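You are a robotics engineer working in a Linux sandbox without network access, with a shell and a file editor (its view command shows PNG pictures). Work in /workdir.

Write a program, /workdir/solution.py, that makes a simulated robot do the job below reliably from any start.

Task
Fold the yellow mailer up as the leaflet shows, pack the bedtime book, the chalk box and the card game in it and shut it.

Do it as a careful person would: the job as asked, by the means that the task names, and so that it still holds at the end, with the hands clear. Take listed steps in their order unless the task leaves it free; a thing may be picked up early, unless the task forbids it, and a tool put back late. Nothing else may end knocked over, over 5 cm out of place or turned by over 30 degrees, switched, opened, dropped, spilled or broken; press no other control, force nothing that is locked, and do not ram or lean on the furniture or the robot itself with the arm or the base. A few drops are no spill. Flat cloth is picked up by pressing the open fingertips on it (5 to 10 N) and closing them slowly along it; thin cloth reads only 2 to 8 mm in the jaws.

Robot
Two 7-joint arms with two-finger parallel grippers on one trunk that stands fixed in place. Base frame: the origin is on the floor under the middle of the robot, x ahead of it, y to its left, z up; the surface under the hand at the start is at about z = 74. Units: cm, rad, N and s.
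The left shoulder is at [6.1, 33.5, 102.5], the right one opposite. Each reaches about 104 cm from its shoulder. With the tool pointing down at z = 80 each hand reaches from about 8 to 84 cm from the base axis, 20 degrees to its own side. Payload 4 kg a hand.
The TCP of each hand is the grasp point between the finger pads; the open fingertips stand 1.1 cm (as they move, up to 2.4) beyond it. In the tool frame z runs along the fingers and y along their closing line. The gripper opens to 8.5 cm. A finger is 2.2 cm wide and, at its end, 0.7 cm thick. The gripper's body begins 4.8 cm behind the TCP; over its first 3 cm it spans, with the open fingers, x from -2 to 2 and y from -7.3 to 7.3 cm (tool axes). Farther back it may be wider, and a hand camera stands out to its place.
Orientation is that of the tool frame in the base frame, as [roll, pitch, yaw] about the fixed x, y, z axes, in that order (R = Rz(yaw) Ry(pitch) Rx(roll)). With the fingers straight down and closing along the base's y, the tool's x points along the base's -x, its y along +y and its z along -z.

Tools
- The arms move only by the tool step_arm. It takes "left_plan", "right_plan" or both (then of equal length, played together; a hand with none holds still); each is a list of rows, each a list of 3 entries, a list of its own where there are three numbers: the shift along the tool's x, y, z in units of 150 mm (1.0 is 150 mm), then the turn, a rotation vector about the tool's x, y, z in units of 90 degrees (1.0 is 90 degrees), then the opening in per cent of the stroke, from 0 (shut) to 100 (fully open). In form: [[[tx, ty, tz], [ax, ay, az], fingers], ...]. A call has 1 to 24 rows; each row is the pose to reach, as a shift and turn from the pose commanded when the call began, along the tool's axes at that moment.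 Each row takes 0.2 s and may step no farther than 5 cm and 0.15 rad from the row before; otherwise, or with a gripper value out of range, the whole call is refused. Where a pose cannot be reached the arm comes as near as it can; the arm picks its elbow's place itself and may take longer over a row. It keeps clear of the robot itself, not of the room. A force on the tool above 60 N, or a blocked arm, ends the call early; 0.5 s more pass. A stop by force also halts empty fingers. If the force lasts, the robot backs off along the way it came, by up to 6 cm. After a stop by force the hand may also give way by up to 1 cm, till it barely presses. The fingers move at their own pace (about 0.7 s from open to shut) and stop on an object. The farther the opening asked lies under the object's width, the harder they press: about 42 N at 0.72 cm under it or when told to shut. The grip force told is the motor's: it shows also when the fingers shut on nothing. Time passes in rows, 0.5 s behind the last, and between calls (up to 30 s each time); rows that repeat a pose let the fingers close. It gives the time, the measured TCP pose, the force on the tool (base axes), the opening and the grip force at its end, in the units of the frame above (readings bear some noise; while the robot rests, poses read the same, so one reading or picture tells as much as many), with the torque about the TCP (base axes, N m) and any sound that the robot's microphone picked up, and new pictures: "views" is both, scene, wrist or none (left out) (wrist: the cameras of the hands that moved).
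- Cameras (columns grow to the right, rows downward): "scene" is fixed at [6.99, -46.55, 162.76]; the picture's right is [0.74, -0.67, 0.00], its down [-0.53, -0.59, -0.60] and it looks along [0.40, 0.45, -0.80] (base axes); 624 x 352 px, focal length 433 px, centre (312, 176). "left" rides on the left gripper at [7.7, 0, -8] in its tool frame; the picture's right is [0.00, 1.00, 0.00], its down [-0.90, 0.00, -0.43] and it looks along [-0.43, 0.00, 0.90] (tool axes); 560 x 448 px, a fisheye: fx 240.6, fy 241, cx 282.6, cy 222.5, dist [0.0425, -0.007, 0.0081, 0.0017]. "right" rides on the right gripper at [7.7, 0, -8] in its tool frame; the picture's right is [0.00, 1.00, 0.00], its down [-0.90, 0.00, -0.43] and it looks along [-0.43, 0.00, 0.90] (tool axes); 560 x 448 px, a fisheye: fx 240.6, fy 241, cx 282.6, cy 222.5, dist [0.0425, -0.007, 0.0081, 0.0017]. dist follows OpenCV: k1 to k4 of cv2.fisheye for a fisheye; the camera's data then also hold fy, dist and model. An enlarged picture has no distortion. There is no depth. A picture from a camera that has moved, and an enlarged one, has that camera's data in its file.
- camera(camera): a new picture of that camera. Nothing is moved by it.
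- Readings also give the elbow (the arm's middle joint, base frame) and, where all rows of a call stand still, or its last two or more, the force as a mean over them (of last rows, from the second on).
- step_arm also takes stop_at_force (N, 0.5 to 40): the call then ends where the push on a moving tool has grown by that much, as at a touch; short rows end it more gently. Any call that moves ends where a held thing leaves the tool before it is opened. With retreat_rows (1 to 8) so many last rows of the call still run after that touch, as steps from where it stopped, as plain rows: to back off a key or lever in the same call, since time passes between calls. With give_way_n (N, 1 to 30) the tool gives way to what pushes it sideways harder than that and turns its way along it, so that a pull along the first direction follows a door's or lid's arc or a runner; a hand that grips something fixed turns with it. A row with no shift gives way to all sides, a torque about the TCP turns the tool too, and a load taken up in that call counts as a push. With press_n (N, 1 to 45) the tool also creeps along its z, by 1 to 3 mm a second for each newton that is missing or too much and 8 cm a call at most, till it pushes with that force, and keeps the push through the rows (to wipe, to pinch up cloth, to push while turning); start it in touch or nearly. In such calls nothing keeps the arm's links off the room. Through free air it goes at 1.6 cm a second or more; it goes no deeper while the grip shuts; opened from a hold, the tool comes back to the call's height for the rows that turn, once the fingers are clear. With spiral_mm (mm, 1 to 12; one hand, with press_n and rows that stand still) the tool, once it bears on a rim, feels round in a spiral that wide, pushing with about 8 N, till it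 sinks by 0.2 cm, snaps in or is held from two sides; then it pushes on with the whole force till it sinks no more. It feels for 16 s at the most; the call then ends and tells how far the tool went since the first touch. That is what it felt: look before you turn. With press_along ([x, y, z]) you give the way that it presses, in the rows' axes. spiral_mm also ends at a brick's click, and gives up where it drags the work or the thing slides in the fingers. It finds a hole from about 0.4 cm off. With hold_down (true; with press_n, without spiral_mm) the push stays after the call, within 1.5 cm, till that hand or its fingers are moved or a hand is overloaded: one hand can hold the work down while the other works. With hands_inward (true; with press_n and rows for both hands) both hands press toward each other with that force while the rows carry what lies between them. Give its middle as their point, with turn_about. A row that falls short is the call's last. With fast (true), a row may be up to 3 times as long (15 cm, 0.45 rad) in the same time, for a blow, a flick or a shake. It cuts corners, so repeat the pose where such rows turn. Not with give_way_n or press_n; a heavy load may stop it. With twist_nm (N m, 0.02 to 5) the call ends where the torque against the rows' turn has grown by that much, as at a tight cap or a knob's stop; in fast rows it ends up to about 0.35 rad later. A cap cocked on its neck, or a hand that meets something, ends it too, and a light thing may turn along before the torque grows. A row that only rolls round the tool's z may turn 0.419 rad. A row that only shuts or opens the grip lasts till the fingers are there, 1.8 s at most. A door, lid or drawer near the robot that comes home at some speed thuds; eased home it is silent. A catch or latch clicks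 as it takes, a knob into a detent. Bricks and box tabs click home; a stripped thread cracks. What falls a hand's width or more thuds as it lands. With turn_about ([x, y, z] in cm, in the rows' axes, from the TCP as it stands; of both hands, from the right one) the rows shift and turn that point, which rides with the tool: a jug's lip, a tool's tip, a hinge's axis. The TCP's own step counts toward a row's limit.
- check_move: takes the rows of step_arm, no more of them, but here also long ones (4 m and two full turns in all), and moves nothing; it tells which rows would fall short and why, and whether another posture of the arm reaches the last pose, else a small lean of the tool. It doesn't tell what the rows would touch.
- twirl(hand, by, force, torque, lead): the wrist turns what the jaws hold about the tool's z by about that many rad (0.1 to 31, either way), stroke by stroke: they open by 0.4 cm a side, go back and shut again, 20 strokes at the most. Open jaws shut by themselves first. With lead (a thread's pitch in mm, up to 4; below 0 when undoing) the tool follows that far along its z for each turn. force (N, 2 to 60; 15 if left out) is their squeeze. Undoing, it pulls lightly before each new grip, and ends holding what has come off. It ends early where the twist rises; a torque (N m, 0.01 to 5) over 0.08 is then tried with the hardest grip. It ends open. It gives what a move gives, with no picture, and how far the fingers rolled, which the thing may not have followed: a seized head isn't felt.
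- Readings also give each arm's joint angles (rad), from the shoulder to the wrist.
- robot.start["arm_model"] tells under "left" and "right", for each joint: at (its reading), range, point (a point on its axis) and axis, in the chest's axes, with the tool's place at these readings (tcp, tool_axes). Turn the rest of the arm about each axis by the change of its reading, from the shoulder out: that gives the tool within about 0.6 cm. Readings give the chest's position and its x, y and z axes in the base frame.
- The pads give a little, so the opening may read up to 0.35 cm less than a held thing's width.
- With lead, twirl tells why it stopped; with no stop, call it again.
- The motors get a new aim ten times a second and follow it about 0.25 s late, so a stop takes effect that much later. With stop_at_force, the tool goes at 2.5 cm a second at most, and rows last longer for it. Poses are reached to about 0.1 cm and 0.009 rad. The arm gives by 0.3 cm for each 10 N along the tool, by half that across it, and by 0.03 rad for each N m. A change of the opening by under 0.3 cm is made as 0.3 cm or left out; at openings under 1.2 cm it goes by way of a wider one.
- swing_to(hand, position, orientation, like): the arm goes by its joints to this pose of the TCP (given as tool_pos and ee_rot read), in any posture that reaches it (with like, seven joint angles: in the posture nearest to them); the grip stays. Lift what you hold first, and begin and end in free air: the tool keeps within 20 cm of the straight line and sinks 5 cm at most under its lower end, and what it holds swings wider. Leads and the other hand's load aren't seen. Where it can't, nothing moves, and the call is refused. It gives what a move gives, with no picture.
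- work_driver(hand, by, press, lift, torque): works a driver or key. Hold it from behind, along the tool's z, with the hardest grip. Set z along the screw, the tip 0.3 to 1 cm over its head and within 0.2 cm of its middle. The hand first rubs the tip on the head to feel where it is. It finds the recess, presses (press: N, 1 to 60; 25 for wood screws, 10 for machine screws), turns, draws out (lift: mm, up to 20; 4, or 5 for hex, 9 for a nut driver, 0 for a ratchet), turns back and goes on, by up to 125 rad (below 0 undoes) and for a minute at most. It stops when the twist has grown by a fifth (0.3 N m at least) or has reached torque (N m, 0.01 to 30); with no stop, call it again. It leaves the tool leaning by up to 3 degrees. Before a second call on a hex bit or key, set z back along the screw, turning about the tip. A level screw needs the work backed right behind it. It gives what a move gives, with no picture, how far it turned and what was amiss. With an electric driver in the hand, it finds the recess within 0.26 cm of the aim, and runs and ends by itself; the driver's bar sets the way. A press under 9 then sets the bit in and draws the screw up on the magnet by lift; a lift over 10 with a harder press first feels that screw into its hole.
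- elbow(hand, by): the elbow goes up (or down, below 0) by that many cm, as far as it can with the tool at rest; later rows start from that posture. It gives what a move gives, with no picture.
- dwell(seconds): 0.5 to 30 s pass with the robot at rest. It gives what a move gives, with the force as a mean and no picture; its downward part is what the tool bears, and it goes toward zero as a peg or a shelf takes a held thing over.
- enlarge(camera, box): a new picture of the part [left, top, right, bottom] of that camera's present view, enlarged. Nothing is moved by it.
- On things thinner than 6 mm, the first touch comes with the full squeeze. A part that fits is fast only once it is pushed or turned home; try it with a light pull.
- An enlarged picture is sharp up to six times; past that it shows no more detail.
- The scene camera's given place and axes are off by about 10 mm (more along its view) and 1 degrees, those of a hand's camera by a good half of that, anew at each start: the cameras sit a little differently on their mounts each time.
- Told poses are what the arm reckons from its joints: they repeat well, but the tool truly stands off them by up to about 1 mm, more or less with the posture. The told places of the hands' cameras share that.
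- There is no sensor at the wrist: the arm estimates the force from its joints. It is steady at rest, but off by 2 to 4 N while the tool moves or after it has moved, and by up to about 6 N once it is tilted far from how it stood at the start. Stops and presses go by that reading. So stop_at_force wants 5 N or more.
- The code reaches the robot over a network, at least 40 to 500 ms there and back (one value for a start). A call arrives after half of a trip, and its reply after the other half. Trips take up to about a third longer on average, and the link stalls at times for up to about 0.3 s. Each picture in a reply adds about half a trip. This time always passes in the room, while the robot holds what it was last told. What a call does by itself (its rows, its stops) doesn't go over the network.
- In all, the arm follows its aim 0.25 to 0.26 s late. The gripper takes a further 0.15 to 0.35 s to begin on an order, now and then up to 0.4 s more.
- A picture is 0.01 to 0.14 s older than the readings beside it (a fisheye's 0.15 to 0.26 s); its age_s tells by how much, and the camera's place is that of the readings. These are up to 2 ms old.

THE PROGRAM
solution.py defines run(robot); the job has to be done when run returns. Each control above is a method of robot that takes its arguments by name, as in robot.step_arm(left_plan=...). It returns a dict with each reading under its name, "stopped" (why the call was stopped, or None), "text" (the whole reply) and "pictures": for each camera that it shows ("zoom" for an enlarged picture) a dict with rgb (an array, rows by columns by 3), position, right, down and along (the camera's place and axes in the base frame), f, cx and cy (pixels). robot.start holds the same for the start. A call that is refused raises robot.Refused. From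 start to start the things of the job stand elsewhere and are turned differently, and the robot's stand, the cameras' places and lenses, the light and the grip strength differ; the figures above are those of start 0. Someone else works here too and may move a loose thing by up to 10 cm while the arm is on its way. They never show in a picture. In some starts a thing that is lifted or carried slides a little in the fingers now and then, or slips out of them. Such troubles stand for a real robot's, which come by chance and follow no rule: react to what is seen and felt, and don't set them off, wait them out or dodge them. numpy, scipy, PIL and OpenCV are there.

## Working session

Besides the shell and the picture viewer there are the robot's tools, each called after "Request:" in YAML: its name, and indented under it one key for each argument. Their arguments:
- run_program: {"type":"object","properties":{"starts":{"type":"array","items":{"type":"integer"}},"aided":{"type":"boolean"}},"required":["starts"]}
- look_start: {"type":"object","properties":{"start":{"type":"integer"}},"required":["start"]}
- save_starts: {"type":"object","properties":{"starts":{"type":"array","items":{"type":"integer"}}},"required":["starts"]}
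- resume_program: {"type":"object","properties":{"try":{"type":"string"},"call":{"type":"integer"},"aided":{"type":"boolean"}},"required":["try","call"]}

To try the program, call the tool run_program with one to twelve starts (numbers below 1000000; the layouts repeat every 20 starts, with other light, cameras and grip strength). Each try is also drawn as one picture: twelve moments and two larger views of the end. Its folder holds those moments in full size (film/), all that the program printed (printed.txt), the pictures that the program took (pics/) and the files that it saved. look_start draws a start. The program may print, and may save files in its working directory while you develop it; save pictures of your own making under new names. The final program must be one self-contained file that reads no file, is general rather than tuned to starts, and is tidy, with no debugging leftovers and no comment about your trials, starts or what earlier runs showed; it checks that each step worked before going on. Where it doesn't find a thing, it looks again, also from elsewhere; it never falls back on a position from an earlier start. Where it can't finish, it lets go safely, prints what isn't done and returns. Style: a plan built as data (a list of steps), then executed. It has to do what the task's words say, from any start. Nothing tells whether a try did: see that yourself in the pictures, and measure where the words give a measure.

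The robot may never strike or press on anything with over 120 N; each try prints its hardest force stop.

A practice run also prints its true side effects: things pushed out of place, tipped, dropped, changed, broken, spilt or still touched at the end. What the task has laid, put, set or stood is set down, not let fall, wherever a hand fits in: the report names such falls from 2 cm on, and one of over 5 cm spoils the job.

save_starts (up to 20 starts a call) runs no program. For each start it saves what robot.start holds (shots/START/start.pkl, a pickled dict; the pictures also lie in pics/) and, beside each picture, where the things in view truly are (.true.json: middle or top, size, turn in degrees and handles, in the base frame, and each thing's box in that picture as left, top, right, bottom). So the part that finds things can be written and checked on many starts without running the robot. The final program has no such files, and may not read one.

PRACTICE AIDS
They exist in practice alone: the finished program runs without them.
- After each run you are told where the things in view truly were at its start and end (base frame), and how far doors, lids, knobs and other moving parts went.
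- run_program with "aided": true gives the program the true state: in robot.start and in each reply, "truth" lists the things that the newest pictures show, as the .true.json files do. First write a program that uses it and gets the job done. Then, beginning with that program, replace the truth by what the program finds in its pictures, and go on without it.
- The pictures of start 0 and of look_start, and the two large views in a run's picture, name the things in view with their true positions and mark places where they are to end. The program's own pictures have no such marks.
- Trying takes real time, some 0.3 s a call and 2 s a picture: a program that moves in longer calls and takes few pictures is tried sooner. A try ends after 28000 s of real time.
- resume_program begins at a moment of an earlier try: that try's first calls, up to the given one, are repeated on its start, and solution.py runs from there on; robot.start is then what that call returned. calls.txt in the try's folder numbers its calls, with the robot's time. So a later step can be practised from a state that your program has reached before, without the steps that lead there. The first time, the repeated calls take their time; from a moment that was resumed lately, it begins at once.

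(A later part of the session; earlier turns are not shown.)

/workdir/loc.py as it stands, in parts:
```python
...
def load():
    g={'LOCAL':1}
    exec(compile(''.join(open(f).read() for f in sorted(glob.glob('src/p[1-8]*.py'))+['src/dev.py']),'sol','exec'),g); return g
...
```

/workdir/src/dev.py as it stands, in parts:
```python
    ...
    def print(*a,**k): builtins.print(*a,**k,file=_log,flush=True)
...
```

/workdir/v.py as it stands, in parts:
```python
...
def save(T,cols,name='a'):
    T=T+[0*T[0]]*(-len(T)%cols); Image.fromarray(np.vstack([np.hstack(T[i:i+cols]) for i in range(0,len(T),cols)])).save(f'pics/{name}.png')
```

Request:
run_program:
  starts: [620,642,664,686,708,730,752,774,796,818]

```text
start 620: the program ran to its end; ended at 659 s after 291 calls; force stops 0; side effects: none; picture: runs/061_start620/film.png
truly, at the start (base frame, cm): yellow mailer middle [43.0, 9.8, 74.1], turned -80.0 degrees; bedtime book middle [42.8, -41.4, 75.3], turned 32.0 degrees; yellow mailer inside top [43.4, 9.9, 74.3], turned -80.0 degrees; chalk box middle [50.3, -36.8, 75.3], turned -58.0 degrees; card game middle [57.8, -32.2, 75.3], turned -58.0 degrees; yellow mailer back wall middle [52.6, 11.5, 74.1], turned to -0.0 degrees (shut 90.0, open 0.0); yellow mailer lid middle [62.1, 13.1, 74.1], turned to -0.0 degrees (shut 90.0, open 0.0); yellow mailer right back ear middle [54.6, -0.6, 74.1], turned to 0.0 degrees (shut 90.0, open 0.0); yellow mailer left back ear middle [50.4, 23.6, 74.1], turned to 0.0 degrees (shut 90.0, open 0.0); yellow mailer right lid wing middle [64.1, 1.9, 74.1], turned to 0.0 degrees (shut 90.0, open 0.0); yellow mailer left lid wing middle [60.2, 24.4, 74.1], turned to 0.0 degrees (shut 90.0, open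 0.0); yellow mailer right outer wall middle [45.3, -3.5, 74.1], turned to 0.0 degrees (shut 90.0, open 0.0); yellow mailer left outer wall middle [40.7, 23.2, 74.1], turned to 0.0 degrees (shut 90.0, open 0.0); yellow mailer tuck flap middle [71.3, 14.7, 74.1], turned to -0.0 degrees (shut 90.0, open 0.0); yellow mailer right wall top middle [45.9, -7.4, 74.1], turned to 0.0 degrees (shut 90.0, open 0.0); yellow mailer front wall middle [33.3, 8.2, 74.1], turned to 0.0 degrees (shut 90.0, open 0.0)
truly, at the end (base frame, cm): yellow mailer left wall top middle [46.9, 29.9, 81.5], turned to 87.1 degrees (shut 90.0, open 0.0); yellow mailer left outer wall middle [46.9, 30.3, 77.8], turned to 89.6 degrees (shut 90.0, open 0.0); yellow mailer left inner wall middle [46.9, 29.5, 77.9], turned to 92.3 degrees (shut 90.0, open 0.0); yellow mailer left lid wing middle [47.0, 28.8, 78.5], turned to 96.5 degrees (shut 90.0, open 0.0); yellow mailer front wall middle [40.8, 20.3, 77.8], turned to 89.3 degrees (shut 90.0, open 0.0); yellow mailer tuck flap middle [41.1, 20.3, 77.7], turned to 88.5 degrees (shut 90.0, open 0.0); yellow mailer lid middle [47.1, 20.4, 81.2], turned to 91.2 degrees (shut 90.0, open 0.0); yellow mailer right wall top middle [47.2, 10.9, 81.5], turned to 88.3 degrees (shut 90.0, open 0.0); yellow mailer back wall middle [53.1, 20.5, 77.8], turned to 91.0 degrees (shut 90.0, open 0.0); yellow mailer right outer wall middle [47.2, 10.6, 77.8], turned to 89.6 degrees (shut 90.0, open 0.0); yellow mailer right lid wing middle [47.3, 11.9, 78.5], turned to 94.8 degrees (shut 90.0, open 0.0); yellow mailer right inner wall middle [47.2, 11.3, 77.9], turned to 91.1 degrees (shut 90.0, open 0.0); gift tray middle [50.3, -36.8, 74.5], turned -58.0 degrees
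truly, parts that move: yellow mailer back wall turns from 90 (shut) to 0 (open) degrees: -0 at the start, -0.2 to 91.1 on the way, 91 at the end; yellow mailer lid turns from 90 (shut) to 0 (open) degrees: -0 at the start, -13.8 to 91.2 on the way, 91.2 at the end; yellow mailer right back ear turns from 90 (shut) to 0 (open) degrees: 0 at the start, -52.8 to 145.2 on the way, 89.6 at the end; yellow mailer left back ear turns from 90 (shut) to 0 (open) degrees: 0 at the start, -44.7 to 143.6 on the way, 89.6 at the end; yellow mailer right lid wing turns from 90 (shut) to 0 (open) degrees: 0 at the start, -28.5 to 161.5 on the way, 94.8 at the end; yellow mailer left lid wing turns from 90 (shut) to 0 (open) degrees: 0 at the start, 0 to 162.2 on the way, 96.5 at the end; yellow mailer right outer wall turns from 90 (shut) to 0 (open) degrees: 0 at the start, 0 to 90.4 on the way, 89.6 at the end; yellow mailer left outer wall turns from 90 (shut) to 0 (open) degrees: 0 at the start, -6.4 to 90.3 on the way, 89.6 at the end
The mailer is folded, packed and shut.

start 642: the program ran to its end; ended at 676 s after 291 calls; force stops 0; side effects: none; picture: runs/061_start642/film.png
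truly, at the start (base frame, cm): yellow mailer middle [54.6, 20.7, 74.1], turned -54.0 degrees; bedtime book middle [55.8, -20.8, 75.3], turned -3.0 degrees; yellow mailer inside top [54.9, 21.0, 74.3], turned -54.0 degrees; chalk box middle [64.6, -21.3, 75.3], turned -93.0 degrees; card game middle [73.4, -21.8, 75.3], turned -93.0 degrees; yellow mailer front wall middle [46.7, 15.0, 74.1], turned to 0.0 degrees (shut 90.0, open 0.0); yellow mailer left front ear middle [39.5, 24.9, 74.1], turned to -0.0 degrees (shut 90.0, open 0.0); yellow mailer left outer wall middle [46.6, 31.6, 74.1], turned to 0.0 degrees (shut 90.0, open 0.0); yellow mailer back wall middle [62.5, 26.5, 74.1], turned to -0.0 degrees (shut 90.0, open 0.0); yellow mailer right front ear middle [54.0, 5.1, 74.1], turned to -0.0 degrees (shut 90.0, open 0.0); yellow mailer right outer wall middle [62.5, 9.8, 74.1], turned to 0.0 degrees (shut 90.0, open 0.0); gift tray middle [64.6, -21.3, 74.5], turned -93.0 degrees; yellow mailer left wall top middle [44.2, 34.8, 74.1], turned to 0.0 degrees (shut 90.0, open 0.0); yellow mailer left back ear middle [55.1, 36.3, 74.1], turned to 0.0 degrees (shut 90.0, open 0.0); yellow mailer right wall top middle [64.9, 6.6, 74.1], turned to 0.0 degrees (shut 90.0, open 0.0); yellow mailer right back ear middle [69.6, 16.5, 74.1], turned to 0.0 degrees (shut 90.0, open 0.0)
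truly, at the end (base frame, cm): yellow mailer left wall top middle [47.2, 30.2, 81.5], turned to 88.5 degrees (shut 90.0, open 0.0); yellow mailer left outer wall middle [47.2, 30.5, 77.8], turned to 89.6 degrees (shut 90.0, open 0.0); yellow mailer left inner wall middle [47.2, 29.8, 77.9], turned to 91.0 degrees (shut 90.0, open 0.0); yellow mailer left lid wing middle [47.4, 29.1, 78.5], turned to 95.8 degrees (shut 90.0, open 0.0); yellow mailer front wall middle [41.0, 20.6, 77.8], turned to 89.3 degrees (shut 90.0, open 0.0); yellow mailer tuck flap middle [41.3, 20.6, 77.7], turned to 88.5 degrees (shut 90.0, open 0.0); yellow mailer lid middle [47.3, 20.6, 81.2], turned to 91.2 degrees (shut 90.0, open 0.0); yellow mailer right wall top middle [47.2, 11.1, 81.5], turned to 87.6 degrees (shut 90.0, open 0.0); yellow mailer back wall middle [53.3, 20.6, 77.8], turned to 91.0 degrees (shut 90.0, open 0.0); yellow mailer right outer wall middle [47.2, 10.8, 77.8], turned to 89.6 degrees (shut 90.0, open 0.0); yellow mailer right lid wing middle [47.4, 12.2, 78.5], turned to 95.6 degrees (shut 90.0, open 0.0); yellow mailer right inner wall middle [47.2, 11.5, 77.9], turned to 91.9 degrees (shut 90.0, open 0.0); gift tray middle [64.6, -21.3, 74.5], turned -93.0 degrees
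truly, parts that move: yellow mailer front wall turns from 90 (shut) to 0 (open) degrees: 0 at the start, 0 to 155.5 on the way, 89.3 at the end; yellow mailer left front ear turns from 90 (shut) to 0 (open) degrees: -0 at the start, -59.9 to 154.4 on the way, 89.5 at the end; yellow mailer left outer wall turns from 90 (shut) to 0 (open) degrees: 0 at the start, -18.2 to 90.3 on the way, 89.6 at the end; yellow mailer back wall turns from 90 (shut) to 0 (open) degrees: -0 at the start, -0.4 to 91.1 on the way, 91 at the end; yellow mailer right front ear turns from 90 (shut) to 0 (open) degrees: -0 at the start, -59.9 to 150.9 on the way, 89.5 at the end; yellow mailer right outer wall turns from 90 (shut) to 0 (open) degrees: 0 at the start, 0 to 90.3 on the way, 89.6 at the end; yellow mailer left wall top turns from 90 (shut) to 0 (open) degrees: 0 at the start, -0.2 to 99.5 on the way, 88.5 at the end; yellow mailer left back ear turns from 90 (shut) to 0 (open) degrees: 0 at the start, -39.9 to 147.7 on the way, 89.6 at the end
The mailer is folded, packed and shut.

start 664: the program ran to its end; ended at 661 s after 291 calls; force stops 0; side effects: none; picture: runs/061_start664/film.png
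truly, at the start (base frame, cm): yellow mailer middle [50.4, 12.9, 74.1], turned -29.0 degrees; bedtime book middle [52.0, -34.4, 75.3], turned 37.0 degrees; yellow mailer inside top [50.6, 13.3, 74.3], turned -29.0 degrees; chalk box middle [59.0, -29.2, 75.3], turned -53.0 degrees; card game middle [66.1, -23.9, 75.3], turned -53.0 degrees; yellow mailer back wall middle [55.1, 21.5, 74.1], turned to -0.0 degrees (shut 90.0, open 0.0); yellow mailer front wall middle [45.8, 4.3, 74.1], turned to 0.0 degrees (shut 90.0, open 0.0); yellow mailer right outer wall middle [62.3, 6.5, 74.1], turned to 0.0 degrees (shut 90.0, open 0.0); yellow mailer right back ear middle [65.8, 15.5, 74.1], turned to 0.0 degrees (shut 90.0, open 0.0); yellow mailer left outer wall middle [38.6, 19.3, 74.1], turned to -0.0 degrees (shut 90.0, open 0.0); yellow mailer left back ear middle [44.3, 27.2, 74.1], turned to 0.0 degrees (shut 90.0, open 0.0); yellow mailer right front ear middle [56.6, -1.4, 74.1], turned to -0.0 degrees (shut 90.0, open 0.0); yellow mailer right wall top middle [65.8, 4.6, 74.1], turned to 0.0 degrees (shut 90.0, open 0.0); yellow mailer lid middle [59.7, 30.0, 74.1], turned to 0.0 degrees (shut 90.0, open 0.0); yellow mailer left front ear middle [35.0, 10.3, 74.1], turned to -0.0 degrees (shut 90.0, open 0.0); yellow mailer left wall top middle [35.1, 21.2, 74.1], turned to 0.0 degrees (shut 90.0, open 0.0)
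truly, at the end (base frame, cm): yellow mailer left wall top middle [47.5, 29.6, 81.5], turned to 83.9 degrees (shut 90.0, open 0.0); yellow mailer left outer wall middle [47.5, 29.9, 77.8], turned to 89.7 degrees (shut 90.0, open 0.0); yellow mailer left inner wall middle [47.5, 29.2, 77.9], turned to 95.5 degrees (shut 90.0, open 0.0); yellow mailer left lid wing middle [47.6, 28.5, 78.5], turned to 95.4 degrees (shut 90.0, open 0.0); yellow mailer front wall middle [41.3, 20.1, 77.8], turned to 89.3 degrees (shut 90.0, open 0.0); yellow mailer tuck flap middle [41.6, 20.1, 77.7], turned to 88.5 degrees (shut 90.0, open 0.0); yellow mailer lid middle [47.5, 20.1, 81.2], turned to 91.2 degrees (shut 90.0, open 0.0); yellow mailer right wall top middle [47.5, 10.6, 81.5], turned to 86.5 degrees (shut 90.0, open 0.0); yellow mailer back wall middle [53.6, 20.1, 77.8], turned to 91.0 degrees (shut 90.0, open 0.0); yellow mailer right outer wall middle [47.5, 10.2, 77.8], turned to 89.6 degrees (shut 90.0, open 0.0); yellow mailer right lid wing middle [47.6, 11.6, 78.5], turned to 95.2 degrees (shut 90.0, open 0.0); yellow mailer right inner wall middle [47.5, 11.0, 77.9], turned to 92.9 degrees (shut 90.0, open 0.0); gift tray middle [59.0, -29.2, 74.5], turned -53.0 degrees
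truly, parts that move: yellow mailer back wall turns from 90 (shut) to 0 (open) degrees: -0 at the start, -0.2 to 91.1 on the way, 91 at the end; yellow mailer front wall turns from 90 (shut) to 0 (open) degrees: 0 at the start, 0 to 155.5 on the way, 89.3 at the end; yellow mailer right outer wall turns from 90 (shut) to 0 (open) degrees: 0 at the start, 0 to 90.4 on the way, 89.6 at the end; yellow mailer right back ear turns from 90 (shut) to 0 (open) degrees: 0 at the start, -52.5 to 144.2 on the way, 89.6 at the end; yellow mailer left outer wall turns from 90 (shut) to 0 (open) degrees: -0 at the start, -6.2 to 90.3 on the way, 89.7 at the end; yellow mailer left back ear turns from 90 (shut) to 0 (open) degrees: 0 at the start, -35.2 to 145 on the way, 89.6 at the end; yellow mailer right front ear turns from 90 (shut) to 0 (open) degrees: -0 at the start, -59.8 to 154.6 on the way, 89.6 at the end; yellow mailer right wall top turns from 90 (shut) to 0 (open) degrees: 0 at the start, 0 to 99.1 on the way, 86.5 at the end
The mailer is folded, packed and shut.

start 686: the program ran to its end; ended at 734 s after 291 calls; force stops 0; side effects: none; picture: runs/061_start686/film.png
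truly, at the start (base frame, cm): yellow mailer middle [39.8, 16.2, 74.1], turned -91.0 degrees; bedtime book middle [34.4, -25.1, 75.3], turned 27.0 degrees; yellow mailer inside top [40.2, 16.2, 74.3], turned -91.0 degrees; chalk box middle [42.3, -21.1, 75.3], turned -63.0 degrees; card game middle [50.1, -17.0, 75.3], turned -63.0 degrees; yellow mailer back wall middle [49.6, 16.0, 74.1], turned to -0.0 degrees (shut 90.0, open 0.0); yellow mailer left back ear middle [49.7, 28.2, 74.1], turned to 0.0 degrees (shut 90.0, open 0.0); yellow mailer lid middle [59.2, 15.8, 74.1], turned to -0.0 degrees (shut 90.0, open 0.0); yellow mailer left lid wing middle [59.5, 27.2, 74.1], turned to 0.0 degrees (shut 90.0, open 0.0); gift tray middle [42.3, -21.1, 74.5], turned -63.0 degrees; yellow mailer left outer wall middle [40.1, 29.7, 74.1], turned to 0.0 degrees (shut 90.0, open 0.0); yellow mailer left wall top middle [40.2, 33.7, 74.1], turned to 0.0 degrees (shut 90.0, open 0.0); yellow mailer right back ear middle [49.2, 3.7, 74.1], turned to 0.0 degrees (shut 90.0, open 0.0); yellow mailer right lid wing middle [59.0, 4.3, 74.1], turned to 0.0 degrees (shut 90.0, open 0.0); yellow mailer left inner wall middle [40.2, 37.6, 74.1], turned to 0.0 degrees (shut 90.0, open 0.0); yellow mailer tuck flap middle [68.5, 15.6, 74.1], turned to -0.0 degrees (shut 90.0, open 0.0)
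truly, at the end (base frame, cm): yellow mailer left wall top middle [47.0, 30.1, 81.4], turned to 90.4 degrees (shut 90.0, open 0.0); yellow mailer left outer wall middle [47.0, 30.5, 77.8], turned to 89.6 degrees (shut 90.0, open 0.0); yellow mailer left inner wall middle [47.0, 29.7, 77.8], turned to 89.1 degrees (shut 90.0, open 0.0); yellow mailer left lid wing middle [47.1, 29.0, 78.5], turned to 96.1 degrees (shut 90.0, open 0.0); yellow mailer front wall middle [40.8, 20.6, 77.8], turned to 89.3 degrees (shut 90.0, open 0.0); yellow mailer tuck flap middle [41.1, 20.6, 77.7], turned to 88.5 degrees (shut 90.0, open 0.0); yellow mailer lid middle [47.0, 20.6, 81.2], turned to 91.2 degrees (shut 90.0, open 0.0); yellow mailer right wall top middle [47.0, 11.1, 81.5], turned to 87.6 degrees (shut 90.0, open 0.0); yellow mailer back wall middle [53.1, 20.6, 77.8], turned to 91.0 degrees (shut 90.0, open 0.0); yellow mailer right outer wall middle [47.0, 10.7, 77.8], turned to 89.6 degrees (shut 90.0, open 0.0); yellow mailer right lid wing middle [47.1, 12.2, 78.5], turned to 96.5 degrees (shut 90.0, open 0.0); yellow mailer right inner wall middle [47.0, 11.5, 77.9], turned to 91.9 degrees (shut 90.0, open 0.0); gift tray middle [42.3, -21.1, 74.5], turned -63.0 degrees
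truly, parts that move: yellow mailer back wall turns from 90 (shut) to 0 (open) degrees: -0 at the start, -0.3 to 91.1 on the way, 91 at the end; yellow mailer left back ear turns from 90 (shut) to 0 (open) degrees: 0 at the start, -46.7 to 145.1 on the way, 89.6 at the end; yellow mailer lid turns from 90 (shut) to 0 (open) degrees: -0 at the start, -14 to 91.2 on the way, 91.2 at the end; yellow mailer left lid wing turns from 90 (shut) to 0 (open) degrees: 0 at the start, 0 to 161.6 on the way, 96.1 at the end; yellow mailer left outer wall turns from 90 (shut) to 0 (open) degrees: 0 at the start, -4.5 to 90.3 on the way, 89.6 at the end; yellow mailer left wall top turns from 90 (shut) to 0 (open) degrees: 0 at the start, -0.6 to 99.4 on the way, 90.4 at the end; yellow mailer right back ear turns from 90 (shut) to 0 (open) degrees: 0 at the start, -52.3 to 145.4 on the way, 89.6 at the end; yellow mailer right lid wing turns from 90 (shut) to 0 (open) degrees: 0 at the start, -27.9 to 162.1 on the way, 96.5 at the end
The mailer is folded, packed and shut.

start 708: the program ran to its end; ended at 661 s after 291 calls; force stops 0; side effects: none; picture: runs/061_start708/film.png
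truly, at the start (base frame, cm): yellow mailer middle [51.0, 13.5, 74.1], turned -113.0 degrees; bedtime book middle [46.2, -20.2, 75.3], turned -45.0 degrees; yellow mailer inside top [51.3, 13.3, 74.3], turned -113.0 degrees; chalk box middle [52.4, -26.4, 75.3], turned -135.0 degrees; card game middle [58.7, -32.6, 75.3], turned -135.0 degrees; gift tray middle [52.4, -26.4, 74.5], turned -135.0 degrees; yellow mailer front wall middle [41.9, 17.2, 74.1], turned to 0.0 degrees (shut 90.0, open 0.0); yellow mailer right inner wall middle [42.8, -6.3, 74.1], turned to 0.0 degrees (shut 90.0, open 0.0); yellow mailer right front ear middle [37.3, 5.8, 74.1], turned to -0.0 degrees (shut 90.0, open 0.0); yellow mailer right outer wall middle [45.8, 1.0, 74.1], turned to 0.0 degrees (shut 90.0, open 0.0); yellow mailer right wall top middle [44.3, -2.7, 74.1], turned to 0.0 degrees (shut 90.0, open 0.0); yellow mailer right back ear middle [55.2, -1.6, 74.1], turned to 0.0 degrees (shut 90.0, open 0.0); yellow mailer back wall middle [60.0, 9.7, 74.1], turned to -0.0 degrees (shut 90.0, open 0.0); yellow mailer right lid wing middle [64.5, -4.6, 74.1], turned to 0.0 degrees (shut 90.0, open 0.0); yellow mailer left front ear middle [46.7, 28.5, 74.1], turned to -0.0 degrees (shut 90.0, open 0.0); yellow mailer left outer wall middle [56.1, 25.9, 74.1], turned to 0.0 degrees (shut 90.0, open 0.0)
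truly, at the end (base frame, cm): yellow mailer left wall top middle [47.6, 30.3, 81.5], turned to 88.5 degrees (shut 90.0, open 0.0); yellow mailer left outer wall middle [47.6, 30.6, 77.8], turned to 89.6 degrees (shut 90.0, open 0.0); yellow mailer left inner wall middle [47.6, 29.9, 77.9], turned to 90.9 degrees (shut 90.0, open 0.0); yellow mailer left lid wing middle [47.7, 29.2, 78.5], turned to 96.3 degrees (shut 90.0, open 0.0); yellow mailer front wall middle [41.5, 20.7, 77.8], turned to 89.3 degrees (shut 90.0, open 0.0); yellow mailer tuck flap middle [41.8, 20.7, 77.7], turned to 88.5 degrees (shut 90.0, open 0.0); yellow mailer lid middle [47.7, 20.8, 81.2], turned to 91.2 degrees (shut 90.0, open 0.0); yellow mailer right wall top middle [47.8, 11.3, 81.5], turned to 87.5 degrees (shut 90.0, open 0.0); yellow mailer back wall middle [53.8, 20.9, 77.8], turned to 91.0 degrees (shut 90.0, open 0.0); yellow mailer right outer wall middle [47.8, 10.9, 77.8], turned to 89.6 degrees (shut 90.0, open 0.0); yellow mailer right lid wing middle [47.9, 12.4, 78.5], turned to 97.4 degrees (shut 90.0, open 0.0); yellow mailer right inner wall middle [47.8, 11.6, 77.9], turned to 91.9 degrees (shut 90.0, open 0.0); gift tray middle [52.4, -26.4, 74.5], turned -135.0 degrees
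truly, parts that move: yellow mailer front wall turns from 90 (shut) to 0 (open) degrees: 0 at the start, 0 to 155.6 on the way, 89.3 at the end; yellow mailer right inner wall turns from 90 (shut) to 0 (open) degrees: 0 at the start, 0 to 110.4 on the way, 91.9 at the end; yellow mailer right front ear turns from 90 (shut) to 0 (open) degrees: -0 at the start, -59.9 to 152.7 on the way, 89.6 at the end; yellow mailer right outer wall turns from 90 (shut) to 0 (open) degrees: 0 at the start, 0 to 90.4 on the way, 89.6 at the end; yellow mailer right wall top turns from 90 (shut) to 0 (open) degrees: 0 at the start, 0 to 99.4 on the way, 87.5 at the end; yellow mailer right back ear turns from 90 (shut) to 0 (open) degrees: 0 at the start, -54.3 to 144.5 on the way, 89.6 at the end; yellow mailer back wall turns from 90 (shut) to 0 (open) degrees: -0 at the start, -0.2 to 91.1 on the way, 91 at the end; yellow mailer right lid wing turns from 90 (shut) to 0 (open) degrees: 0 at the start, -27.8 to 163.6 on the way, 97.4 at the end
The mailer is folded, packed and shut.

start 730: the program ran to its end; ended at 650 s after 301 calls; force stops 0; side effects: none; picture: runs/061_start730/film.png
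truly, at the start (base frame, cm): yellow mailer middle [43.7, 7.1, 74.1], turned -98.0 degrees; bedtime book middle [68.4, -28.9, 75.3], turned -156.0 degrees; yellow mailer inside top [44.1, 7.0, 74.3], turned -98.0 degrees; chalk box middle [60.3, -32.4, 75.3], turned 114.0 degrees; card game middle [52.2, -35.9, 75.3], turned 114.0 degrees; yellow mailer back wall middle [53.5, 5.7, 74.1], turned to -0.0 degrees (shut 90.0, open 0.0); gift tray middle [60.3, -32.4, 74.5], turned 114.0 degrees; yellow mailer lid middle [63.0, 4.4, 74.1], turned to 0.0 degrees (shut 90.0, open 0.0); yellow mailer left back ear middle [55.0, 17.9, 74.1], turned to 0.0 degrees (shut 90.0, open 0.0); yellow mailer right inner wall middle [40.8, -14.1, 74.1], turned to 0.0 degrees (shut 90.0, open 0.0); yellow mailer left lid wing middle [64.6, 15.7, 74.1], turned to 0.0 degrees (shut 90.0, open 0.0); yellow mailer right back ear middle [51.6, -6.4, 74.1], turned to 0.0 degrees (shut 90.0, open 0.0); yellow mailer left outer wall middle [45.6, 20.4, 74.1], turned to 0.0 degrees (shut 90.0, open 0.0); yellow mailer right lid wing middle [61.4, -7.0, 74.1], turned to 0.0 degrees (shut 90.0, open 0.0); yellow mailer right wall top middle [41.3, -10.2, 74.1], turned to 0.0 degrees (shut 90.0, open 0.0); yellow mailer right outer wall middle [41.9, -6.3, 74.1], turned to 0.0 degrees (shut 90.0, open 0.0)
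truly, at the end (base frame, cm): yellow mailer left wall top middle [47.7, 30.0, 81.5], turned to 88.4 degrees (shut 90.0, open 0.0); yellow mailer left outer wall middle [47.7, 30.3, 77.8], turned to 89.6 degrees (shut 90.0, open 0.0); yellow mailer left inner wall middle [47.7, 29.6, 77.9], turned to 91.0 degrees (shut 90.0, open 0.0); yellow mailer left lid wing middle [47.8, 28.9, 78.5], turned to 95.1 degrees (shut 90.0, open 0.0); yellow mailer front wall middle [41.4, 20.5, 77.8], turned to 89.3 degrees (shut 90.0, open 0.0); yellow mailer tuck flap middle [41.7, 20.5, 77.7], turned to 88.5 degrees (shut 90.0, open 0.0); yellow mailer lid middle [47.6, 20.5, 81.2], turned to 91.2 degrees (shut 90.0, open 0.0); yellow mailer right wall top middle [47.5, 10.9, 81.4], turned to 91.8 degrees (shut 90.0, open 0.0); yellow mailer back wall middle [53.7, 20.4, 77.8], turned to 91.0 degrees (shut 90.0, open 0.0); yellow mailer right outer wall middle [47.5, 10.6, 77.8], turned to 89.6 degrees (shut 90.0, open 0.0); yellow mailer right lid wing middle [47.7, 12.1, 78.5], turned to 96.1 degrees (shut 90.0, open 0.0); yellow mailer right inner wall middle [47.5, 11.3, 77.8], turned to 87.6 degrees (shut 90.0, open 0.0); gift tray middle [60.3, -32.4, 74.5], turned 114.0 degrees
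truly, parts that move: yellow mailer back wall turns from 90 (shut) to 0 (open) degrees: -0 at the start, -0.1 to 91.1 on the way, 91 at the end; yellow mailer lid turns from 90 (shut) to 0 (open) degrees: 0 at the start, -13.4 to 91.2 on the way, 91.2 at the end; yellow mailer left back ear turns from 90 (shut) to 0 (open) degrees: 0 at the start, -43.7 to 144.9 on the way, 89.6 at the end; yellow mailer right inner wall turns from 90 (shut) to 0 (open) degrees: 0 at the start, 0 to 109.1 on the way, 87.6 at the end; yellow mailer left lid wing turns from 90 (shut) to 0 (open) degrees: 0 at the start, 0 to 160 on the way, 95.1 at the end; yellow mailer right back ear turns from 90 (shut) to 0 (open) degrees: 0 at the start, -52.2 to 145.9 on the way, 89.5 at the end; yellow mailer left outer wall turns from 90 (shut) to 0 (open) degrees: 0 at the start, -4.9 to 90.3 on the way, 89.6 at the end; yellow mailer right lid wing turns from 90 (shut) to 0 (open) degrees: 0 at the start, -28.2 to 161.4 on the way, 96.1 at the end
press the lid home: the lid crease stands at 86 degrees
The mailer is folded, packed and shut.

start 752: the program ran to its end; ended at 667 s after 293 calls; force stops 0; side effects: none; picture: runs/061_start752/film.png
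truly, at the start (base frame, cm): yellow mailer middle [48.2, 20.2, 74.1], turned -104.0 degrees; bedtime book middle [42.8, -20.3, 75.3], turned 19.0 degrees; yellow mailer inside top [48.6, 20.1, 74.3], turned -104.0 degrees; chalk box middle [51.1, -17.3, 75.3], turned -71.0 degrees; card game middle [59.4, -14.4, 75.3], turned -71.0 degrees; yellow mailer back wall middle [57.7, 17.8, 74.1], turned to -0.0 degrees (shut 90.0, open 0.0); gift tray middle [51.1, -17.3, 74.5], turned -71.0 degrees; yellow mailer right back ear middle [54.5, 5.9, 74.1], turned to 0.0 degrees (shut 90.0, open 0.0); yellow mailer right outer wall middle [44.9, 7.1, 74.1], turned to 0.0 degrees (shut 90.0, open 0.0); yellow mailer front wall middle [38.8, 22.7, 74.1], turned to 0.0 degrees (shut 90.0, open 0.0); yellow mailer left back ear middle [60.7, 29.7, 74.1], turned to 0.0 degrees (shut 90.0, open 0.0); yellow mailer left outer wall middle [51.6, 33.3, 74.1], turned to 0.0 degrees (shut 90.0, open 0.0); yellow mailer lid middle [67.1, 15.4, 74.1], turned to -0.0 degrees (shut 90.0, open 0.0); yellow mailer right wall top middle [43.9, 3.3, 74.1], turned to 0.0 degrees (shut 90.0, open 0.0); yellow mailer right front ear middle [35.8, 10.8, 74.1], turned to -0.0 degrees (shut 90.0, open 0.0); yellow mailer right lid wing middle [64.2, 4.3, 74.1], turned to 0.0 degrees (shut 90.0, open 0.0)
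truly, at the end (base frame, cm): yellow mailer left wall top middle [47.0, 30.0, 81.5], turned to 89.1 degrees (shut 90.0, open 0.0); yellow mailer left outer wall middle [47.0, 30.3, 77.8], turned to 89.6 degrees (shut 90.0, open 0.0); yellow mailer left inner wall middle [47.0, 29.6, 77.9], turned to 90.4 degrees (shut 90.0, open 0.0); yellow mailer left lid wing middle [47.2, 28.9, 78.5], turned to 95.9 degrees (shut 90.0, open 0.0); yellow mailer front wall middle [40.9, 20.4, 77.8], turned to 89.3 degrees (shut 90.0, open 0.0); yellow mailer tuck flap middle [41.2, 20.4, 77.7], turned to 88.5 degrees (shut 90.0, open 0.0); yellow mailer lid middle [47.1, 20.5, 81.2], turned to 91.2 degrees (shut 90.0, open 0.0); yellow mailer right wall top middle [47.2, 11.0, 81.5], turned to 87.9 degrees (shut 90.0, open 0.0); yellow mailer back wall middle [53.2, 20.5, 77.8], turned to 91.0 degrees (shut 90.0, open 0.0); yellow mailer right outer wall middle [47.2, 10.6, 77.8], turned to 89.6 degrees (shut 90.0, open 0.0); yellow mailer right lid wing middle [47.3, 12.1, 78.5], turned to 96.6 degrees (shut 90.0, open 0.0); yellow mailer right inner wall middle [47.2, 11.3, 77.9], turned to 91.6 degrees (shut 90.0, open 0.0); gift tray middle [51.1, -17.3, 74.5], turned -71.0 degrees
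truly, parts that move: yellow mailer back wall turns from 90 (shut) to 0 (open) degrees: -0 at the start, -0.2 to 91.1 on the way, 91 at the end; yellow mailer right back ear turns from 90 (shut) to 0 (open) degrees: 0 at the start, -54.5 to 144.8 on the way, 89.5 at the end; yellow mailer right outer wall turns from 90 (shut) to 0 (open) degrees: 0 at the start, 0 to 90.4 on the way, 89.6 at the end; yellow mailer front wall turns from 90 (shut) to 0 (open) degrees: 0 at the start, 0 to 155.4 on the way, 89.3 at the end; yellow mailer left back ear turns from 90 (shut) to 0 (open) degrees: 0 at the start, -43.9 to 146.4 on the way, 89.6 at the end; yellow mailer left outer wall turns from 90 (shut) to 0 (open) degrees: 0 at the start, -10.7 to 90.3 on the way, 89.6 at the end; yellow mailer lid turns from 90 (shut) to 0 (open) degrees: -0 at the start, -13.2 to 91.2 on the way, 91.2 at the end; yellow mailer right wall top turns from 90 (shut) to 0 (open) degrees: 0 at the start, 0 to 99.4 on the way, 87.9 at the end
The mailer is folded, packed and shut.

start 774: the program ran to its end; ended at 633 s after 291 calls; force stops 0; side effects: none; picture: runs/061_start774/film.png
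truly, at the start (base frame, cm): yellow mailer middle [43.1, 13.9, 74.1], turned -139.0 degrees; bedtime book middle [38.7, -23.2, 75.3], turned -6.0 degrees; yellow mailer inside top [43.3, 13.6, 74.3], turned -139.0 degrees; chalk box middle [47.5, -24.2, 75.3], turned -96.0 degrees; card game middle [56.2, -25.2, 75.3], turned -96.0 degrees; gift tray middle [47.5, -24.2, 74.5], turned -96.0 degrees; yellow mailer back wall middle [49.5, 6.5, 74.1], turned to -0.0 degrees (shut 90.0, open 0.0); yellow mailer right back ear middle [40.1, -1.4, 74.1], turned to 0.0 degrees (shut 90.0, open 0.0); yellow mailer right outer wall middle [32.8, 5.1, 74.1], turned to -0.0 degrees (shut 90.0, open 0.0); yellow mailer front wall middle [36.7, 21.3, 74.1], turned to 0.0 degrees (shut 90.0, open 0.0); yellow mailer left back ear middle [58.7, 14.6, 74.1], turned to 0.0 degrees (shut 90.0, open 0.0); yellow mailer right lid wing middle [47.1, -8.3, 74.1], turned to 0.0 degrees (shut 90.0, open 0.0); yellow mailer left outer wall middle [53.3, 22.7, 74.1], turned to 0.0 degrees (shut 90.0, open 0.0); yellow mailer lid middle [55.8, -0.8, 74.1], turned to 0.0 degrees (shut 90.0, open 0.0); yellow mailer right wall top middle [29.8, 2.5, 74.1], turned to 0.0 degrees (shut 90.0, open 0.0); yellow mailer right front ear middle [27.5, 13.2, 74.1], turned to -0.0 degrees (shut 90.0, open 0.0)
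truly, at the end (base frame, cm): yellow mailer left wall top middle [47.1, 29.9, 81.5], turned to 86.2 degrees (shut 90.0, open 0.0); yellow mailer left outer wall middle [47.1, 30.2, 77.8], turned to 89.6 degrees (shut 90.0, open 0.0); yellow mailer left inner wall middle [47.1, 29.5, 77.9], turned to 93.2 degrees (shut 90.0, open 0.0); yellow mailer left lid wing middle [47.2, 28.8, 78.5], turned to 95.5 degrees (shut 90.0, open 0.0); yellow mailer front wall middle [40.9, 20.3, 77.8], turned to 89.3 degrees (shut 90.0, open 0.0); yellow mailer tuck flap middle [41.2, 20.3, 77.7], turned to 88.5 degrees (shut 90.0, open 0.0); yellow mailer lid middle [47.1, 20.4, 81.2], turned to 91.2 degrees (shut 90.0, open 0.0); yellow mailer right wall top middle [47.1, 10.8, 81.5], turned to 87.0 degrees (shut 90.0, open 0.0); yellow mailer back wall middle [53.2, 20.4, 77.8], turned to 91.0 degrees (shut 90.0, open 0.0); yellow mailer right outer wall middle [47.1, 10.5, 77.8], turned to 89.6 degrees (shut 90.0, open 0.0); yellow mailer right lid wing middle [47.3, 11.9, 78.5], turned to 95.5 degrees (shut 90.0, open 0.0); yellow mailer right inner wall middle [47.1, 11.2, 77.9], turned to 92.4 degrees (shut 90.0, open 0.0); gift tray middle [47.5, -24.2, 74.5], turned -96.0 degrees
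truly, parts that move: yellow mailer back wall turns from 90 (shut) to 0 (open) degrees: -0 at the start, -0.1 to 91.1 on the way, 91 at the end; yellow mailer right back ear turns from 90 (shut) to 0 (open) degrees: 0 at the start, -52.5 to 144.9 on the way, 89.6 at the end; yellow mailer right outer wall turns from 90 (shut) to 0 (open) degrees: -0 at the start, -0 to 90.3 on the way, 89.6 at the end; yellow mailer front wall turns from 90 (shut) to 0 (open) degrees: 0 at the start, 0 to 156.7 on the way, 89.3 at the end; yellow mailer left back ear turns from 90 (shut) to 0 (open) degrees: 0 at the start, -43.4 to 146.4 on the way, 89.6 at the end; yellow mailer right lid wing turns from 90 (shut) to 0 (open) degrees: 0 at the start, -27.9 to 161 on the way, 95.5 at the end; yellow mailer left outer wall turns from 90 (shut) to 0 (open) degrees: 0 at the start, -6.2 to 90.3 on the way, 89.6 at the end; yellow mailer lid turns from 90 (shut) to 0 (open) degrees: 0 at the start, -14.3 to 91.2 on the way, 91.2 at the end
The mailer is folded, packed and shut.

start 796: the program ran to its end; ended at 644 s after 293 calls; force stops 0; side effects: none; picture: runs/061_start796/film.png
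truly, at the start (base frame, cm): yellow mailer middle [55.3, 3.3, 74.1], turned -57.0 degrees; bedtime book middle [61.9, -30.4, 75.3], turned -13.0 degrees; yellow mailer inside top [55.7, 3.5, 74.3], turned -57.0 degrees; chalk box middle [70.4, -32.4, 75.3], turned -103.0 degrees; card game middle [79.0, -34.4, 75.3], turned -103.0 degrees; yellow mailer left outer wall middle [48.0, 14.6, 74.1], turned to 0.0 degrees (shut 90.0, open 0.0); yellow mailer left front ear middle [40.5, 8.3, 74.1], turned to -0.0 degrees (shut 90.0, open 0.0); yellow mailer left wall top middle [45.8, 18.0, 74.1], turned to 0.0 degrees (shut 90.0, open 0.0); yellow mailer left inner wall middle [43.7, 21.3, 74.1], turned to 0.0 degrees (shut 90.0, open 0.0); yellow mailer front wall middle [47.1, -2.0, 74.1], turned to 0.0 degrees (shut 90.0, open 0.0); yellow mailer left back ear middle [56.7, 18.9, 74.1], turned to 0.0 degrees (shut 90.0, open 0.0); yellow mailer back wall middle [63.6, 8.7, 74.1], turned to -0.0 degrees (shut 90.0, open 0.0); yellow mailer left lid wing middle [65.4, 23.5, 74.1], turned to 0.0 degrees (shut 90.0, open 0.0); yellow mailer right front ear middle [53.9, -12.2, 74.1], turned to -0.0 degrees (shut 90.0, open 0.0); yellow mailer right outer wall middle [62.7, -8.0, 74.1], turned to 0.0 degrees (shut 90.0, open 0.0); yellow mailer lid middle [71.6, 13.9, 74.1], turned to -0.0 degrees (shut 90.0, open 0.0)
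truly, at the end (base frame, cm): yellow mailer left wall top middle [46.8, 30.1, 81.5], turned to 87.9 degrees (shut 90.0, open 0.0); yellow mailer left outer wall middle [46.8, 30.5, 77.8], turned to 89.6 degrees (shut 90.0, open 0.0); yellow mailer left inner wall middle [46.8, 29.8, 77.9], turned to 91.6 degrees (shut 90.0, open 0.0); yellow mailer left lid wing middle [46.9, 29.1, 78.5], turned to 94.9 degrees (shut 90.0, open 0.0); yellow mailer front wall middle [40.6, 20.6, 77.8], turned to 89.3 degrees (shut 90.0, open 0.0); yellow mailer tuck flap middle [40.9, 20.6, 77.7], turned to 88.5 degrees (shut 90.0, open 0.0); yellow mailer lid middle [46.8, 20.6, 81.2], turned to 91.2 degrees (shut 90.0, open 0.0); yellow mailer right wall top middle [46.7, 11.1, 81.5], turned to 88.7 degrees (shut 90.0, open 0.0); yellow mailer back wall middle [52.9, 20.6, 77.8], turned to 91.0 degrees (shut 90.0, open 0.0); yellow mailer right outer wall middle [46.7, 10.8, 77.8], turned to 89.6 degrees (shut 90.0, open 0.0); yellow mailer right lid wing middle [46.8, 12.2, 78.5], turned to 96.7 degrees (shut 90.0, open 0.0); yellow mailer right inner wall middle [46.7, 11.5, 77.9], turned to 90.8 degrees (shut 90.0, open 0.0)
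truly, parts that move: yellow mailer left outer wall turns from 90 (shut) to 0 (open) degrees: 0 at the start, -14.1 to 90.3 on the way, 89.6 at the end; yellow mailer left front ear turns from 90 (shut) to 0 (open) degrees: -0 at the start, -66.4 to 155.2 on the way, 89.5 at the end; yellow mailer left wall top turns from 90 (shut) to 0 (open) degrees: 0 at the start, -0.5 to 99.5 on the way, 87.9 at the end; yellow mailer left inner wall turns from 90 (shut) to 0 (open) degrees: 0 at the start, 0 to 109.3 on the way, 91.6 at the end; yellow mailer front wall turns from 90 (shut) to 0 (open) degrees: 0 at the start, 0 to 157.6 on the way, 89.3 at the end; yellow mailer left back ear turns from 90 (shut) to 0 (open) degrees: 0 at the start, -42.1 to 145.6 on the way, 89.6 at the end; yellow mailer back wall turns from 90 (shut) to 0 (open) degrees: -0 at the start, -0 to 91.1 on the way, 91 at the end; yellow mailer left lid wing turns from 90 (shut) to 0 (open) degrees: 0 at the start, 0 to 161.6 on the way, 94.9 at the end
The mailer is folded, packed and shut.

start 818: the program ran to its end; ended at 690 s after 295 calls; force stops 0; side effects: none; picture: runs/061_start818/film.png
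truly, at the start (base frame, cm): yellow mailer middle [49.5, 21.2, 74.1], turned -63.0 degrees; bedtime book middle [38.4, -9.3, 75.3], turned -18.0 degrees; yellow mailer inside top [49.8, 21.4, 74.3], turned -63.0 degrees; chalk box middle [46.7, -12.0, 75.3], turned -108.0 degrees; card game middle [55.1, -14.7, 75.3], turned -108.0 degrees; yellow mailer left back ear middle [52.4, 36.6, 74.1], turned to 0.0 degrees (shut 90.0, open 0.0); yellow mailer back wall middle [58.2, 25.7, 74.1], turned to -0.0 degrees (shut 90.0, open 0.0); yellow mailer left lid wing middle [61.5, 40.3, 74.1], turned to 0.0 degrees (shut 90.0, open 0.0); yellow mailer left outer wall middle [43.3, 33.2, 74.1], turned to 0.0 degrees (shut 90.0, open 0.0); yellow mailer left wall top middle [41.4, 36.8, 74.1], turned to 0.0 degrees (shut 90.0, open 0.0); yellow mailer lid middle [66.7, 30.2, 74.1], turned to -0.0 degrees (shut 90.0, open 0.0); gift tray middle [46.7, -12.0, 74.5], turned -108.0 degrees; yellow mailer left inner wall middle [39.6, 40.2, 74.1], turned to 0.0 degrees (shut 90.0, open 0.0); yellow mailer left front ear middle [35.2, 27.7, 74.1], turned to -0.0 degrees (shut 90.0, open 0.0); yellow mailer front wall middle [40.8, 16.7, 74.1], turned to 0.0 degrees (shut 90.0, open 0.0); yellow mailer right back ear middle [63.7, 14.8, 74.1], turned to 0.0 degrees (shut 90.0, open 0.0)
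truly, at the end (base frame, cm): yellow mailer left wall top middle [47.2, 30.0, 81.4], turned to 91.1 degrees (shut 90.0, open 0.0); yellow mailer left outer wall middle [47.2, 30.3, 77.8], turned to 89.6 degrees (shut 90.0, open 0.0); yellow mailer left inner wall middle [47.2, 29.6, 77.8], turned to 88.3 degrees (shut 90.0, open 0.0); yellow mailer left lid wing middle [47.3, 28.9, 78.5], turned to 97.0 degrees (shut 90.0, open 0.0); yellow mailer front wall middle [40.9, 20.5, 77.8], turned to 89.3 degrees (shut 90.0, open 0.0); yellow mailer tuck flap middle [41.2, 20.5, 77.7], turned to 88.5 degrees (shut 90.0, open 0.0); yellow mailer lid middle [47.2, 20.5, 81.2], turned to 91.2 degrees (shut 90.0, open 0.0); yellow mailer right wall top middle [47.0, 11.0, 81.5], turned to 83.9 degrees (shut 90.0, open 0.0); yellow mailer back wall middle [53.2, 20.4, 77.8], turned to 91.0 degrees (shut 90.0, open 0.0); yellow mailer right outer wall middle [47.0, 10.6, 77.8], turned to 89.7 degrees (shut 90.0, open 0.0); yellow mailer right lid wing middle [47.2, 12.1, 78.5], turned to 96.2 degrees (shut 90.0, open 0.0); yellow mailer right inner wall middle [47.0, 11.3, 77.9], turned to 95.5 degrees (shut 90.0, open 0.0); gift tray middle [46.7, -12.0, 74.5], turned -108.0 degrees
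truly, parts that move: yellow mailer left back ear turns from 90 (shut) to 0 (open) degrees: 0 at the start, -39.4 to 146.5 on the way, 89.6 at the end; yellow mailer back wall turns from 90 (shut) to 0 (open) degrees: -0 at the start, -0 to 91.1 on the way, 91 at the end; yellow mailer left lid wing turns from 90 (shut) to 0 (open) degrees: 0 at the start, 0 to 162.8 on the way, 97 at the end; yellow mailer left outer wall turns from 90 (shut) to 0 (open) degrees: 0 at the start, -9.8 to 90.3 on the way, 89.6 at the end; yellow mailer left wall top turns from 90 (shut) to 0 (open) degrees: 0 at the start, -0.6 to 99.3 on the way, 91.1 at the end; yellow mailer lid turns from 90 (shut) to 0 (open) degrees: -0 at the start, -13.2 to 91.2 on the way, 91.2 at the end; yellow mailer left inner wall turns from 90 (shut) to 0 (open) degrees: 0 at the start, 0 to 99.8 on the way, 88.3 at the end; yellow mailer left front ear turns from 90 (shut) to 0 (open) degrees: -0 at the start, -63.9 to 153.1 on the way, 89.6 at the end
The mailer is folded, packed and shut.
```

```bash
cd /workdir; ls runs/061_start620 runs/061_start620/film; ls runs/061_start620/pics | grep png | wc -l; ls runs/061_start620/pics | grep png | tail -50 | tr '\n' ' '; grep -n "left the tool\|thud" runs/061_start*/calls.txt | cut -c1-200 | head -20; sed -n 180,240p runs/061_start620/calls.txt | cut -c1-120
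```

```text
runs/061_start620:
calls.txt
film
film.png
pics
printed.txt
solution.py

runs/061_start620/film:
00_0s.png
01_28s.png
02_61s.png
03_91s.png
04_120s.png
05_158s.png
06_215s.png
07_275s.png
08_345s.png
09_427s.png
10_561s.png
11_659s.png
88
171_left.png 190_left.png 193_left.png 196_left.png 197_right.png 199_right.png 202_right.png 204_right.png 209_right.png 210_left.png 217_right.png 219_left.png 220_right.png 222_right.png 224_right.png 227_right.png 232_right.png 233_left.png 240_right.png 242_left.png 243_right.png 245_right.png 247_right.png 249_right.png 255_right.png 256_left.png 262_right.png 264_left.png 265_right.png 267_right.png 270_right.png 279_right.png 283_left.png 284_right.png 286_left.png 290_left.png 296_left.png 299_left.png 300_right.png 302_right.png 306_right.png 312_right.png 315_left.png 316_right.png 318_right.png 328_left.png 329_right.png 331_right.png 335_left.png 336_right.png 180 410.9 s camera
181 416.0 s step_arm
182 416.2 s camera
183 416.5 s camera
184 419.0 s step_arm
185 419.2 s camera
186 422.1 s step_arm
187 422.3 s camera
188 426.7 s step_arm
189 426.9 s camera
190 429.6 s step_arm
191 431.5 s step_arm
192 433.2 s step_arm
193 437.4 s step_arm
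194 437.6 s camera
195 438.4 s camera
196 443.1 s step_arm
197 445.8 s step_arm
198 447.6 s step_arm
199 448.9 s step_arm
200 450.3 s step_arm
201 450.5 s camera
202 455.7 s step_arm
203 455.9 s camera
204 456.2 s camera
205 459.3 s step_arm
206 459.5 s camera
207 463.0 s step_arm
208 463.2 s camera
209 467.5 s step_arm
210 467.7 s camera
211 469.8 s step_arm
212 471.7 s step_arm
213 473.3 s step_arm
214 476.6 s step_arm
215 476.8 s camera
216 477.7 s camera
217 481.4 s step_arm
218 484.3 s step_arm
219 485.6 s step_arm
220 487.6 s step_arm
221 489.0 s step_arm
222 489.2 s camera
223 494.4 s step_arm
224 494.6 s camera
225 495.1 s camera
226 497.6 s step_arm
227 497.8 s camera
228 499.8 s step_arm
229 501.6 s step_arm
230 501.8 s camera
231 505.3 s step_arm
232 507.0 s step_arm
233 511.6 s step_arm
234 518.4 s dwell
235 520.6 s step_arm
236 521.9 s step_arm
237 525.6 s step_arm
238 525.8 s camera
239 527.5 s step_arm
240 530.6 s step_arm
```

View /workdir/runs/061_start730/film.png

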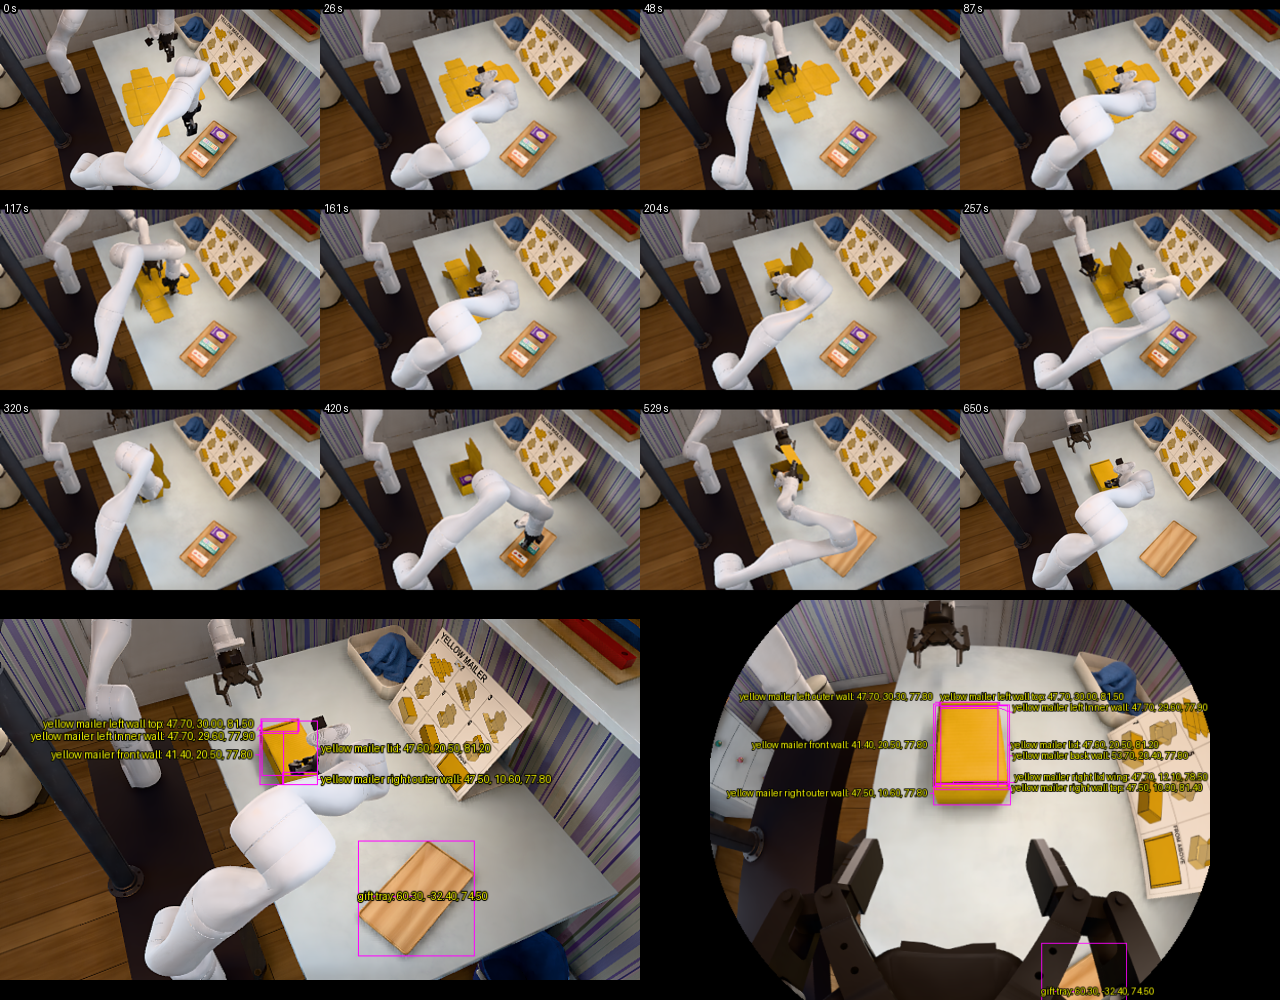

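```bash
cd /workdir && cat runs/061_start620/pics/217_right.json | head -c 600; echo; cat > /tmp/mont.py <<'E'
import glob,json,numpy as np
from PIL import Image,ImageDraw
runs=sorted(glob.glob('runs/061_start*'))
W,H=200,160
M=Image.new('RGB',(W*8,H*5))
for i,r in enumerate(runs):
    pick=[]
    for j in sorted(glob.glob(r+'/pics/*_right.json')):
        d=json.load(open(j)); p=d.get('position') or d.get('camera',{}).get('position')
        n=int(j.split('/')[-1][:3])
        if n>195 and abs(p[1]-20.5)<4 and p[0]<44 and p[2]<98: pick.append(j[:-5]+'.png')
    pick.append(sorted(glob.glob(r+'/pics/*_right.png'))[-1])
    print(r,[p.split('/')[-1] for p in pick])
    for k,p in enumerate(pick[:4]):
        im=Image.open(p).convert('RGB').crop((80,20,480,340)).resize((W,H))
        ImageDraw.Draw(im).text((3,3),r[-3:],fill=(255,0,0))
        M.paste(im,(W*(k+4*(i%2)),H*(i//2)))
M.save('/tmp/mont061.png')
E
python3 /tmp/mont.py
```

```text
{"position": [39.84, 20.39, 93.58], "right": [-0.0014, 1.0, 0.0009], "down": [0.9029, 0.0009, 0.4299], "along": [0.4299, 0.0014, -0.9029], "f": 240.6, "cx": 282.6, "cy": 222.5, "fy": 241.0, "dist": [0.0425, -0.007, 0.0081, 0.0017], "model": "fisheye", "age_s": 0.219}
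runs/061_start620 ['217_right.png', '240_right.png', '262_right.png', '336_right.png']
runs/061_start642 ['218_right.png', '240_right.png', '263_right.png', '337_right.png']
runs/061_start664 ['218_right.png', '240_right.png', '263_right.png', '337_right.png']
runs/061_start686 ['219_right.png', '242_right.png', '265_right.png', '339_right.png']
runs/061_start708 ['218_right.png', '241_right.png', '263_right.png', '337_right.png']
runs/061_start730 ['217_right.png', '239_right.png', '262_right.png', '346_right.png']
runs/061_start752 ['218_right.png', '240_right.png', '265_right.png', '339_right.png']
runs/061_start774 ['216_right.png', '238_right.png', '261_right.png', '335_right.png']
runs/061_start796 ['217_right.png', '240_right.png', '264_right.png', '338_right.png']
runs/061_start818 ['219_right.png', '243_right.png', '266_right.png', '340_right.png']
```

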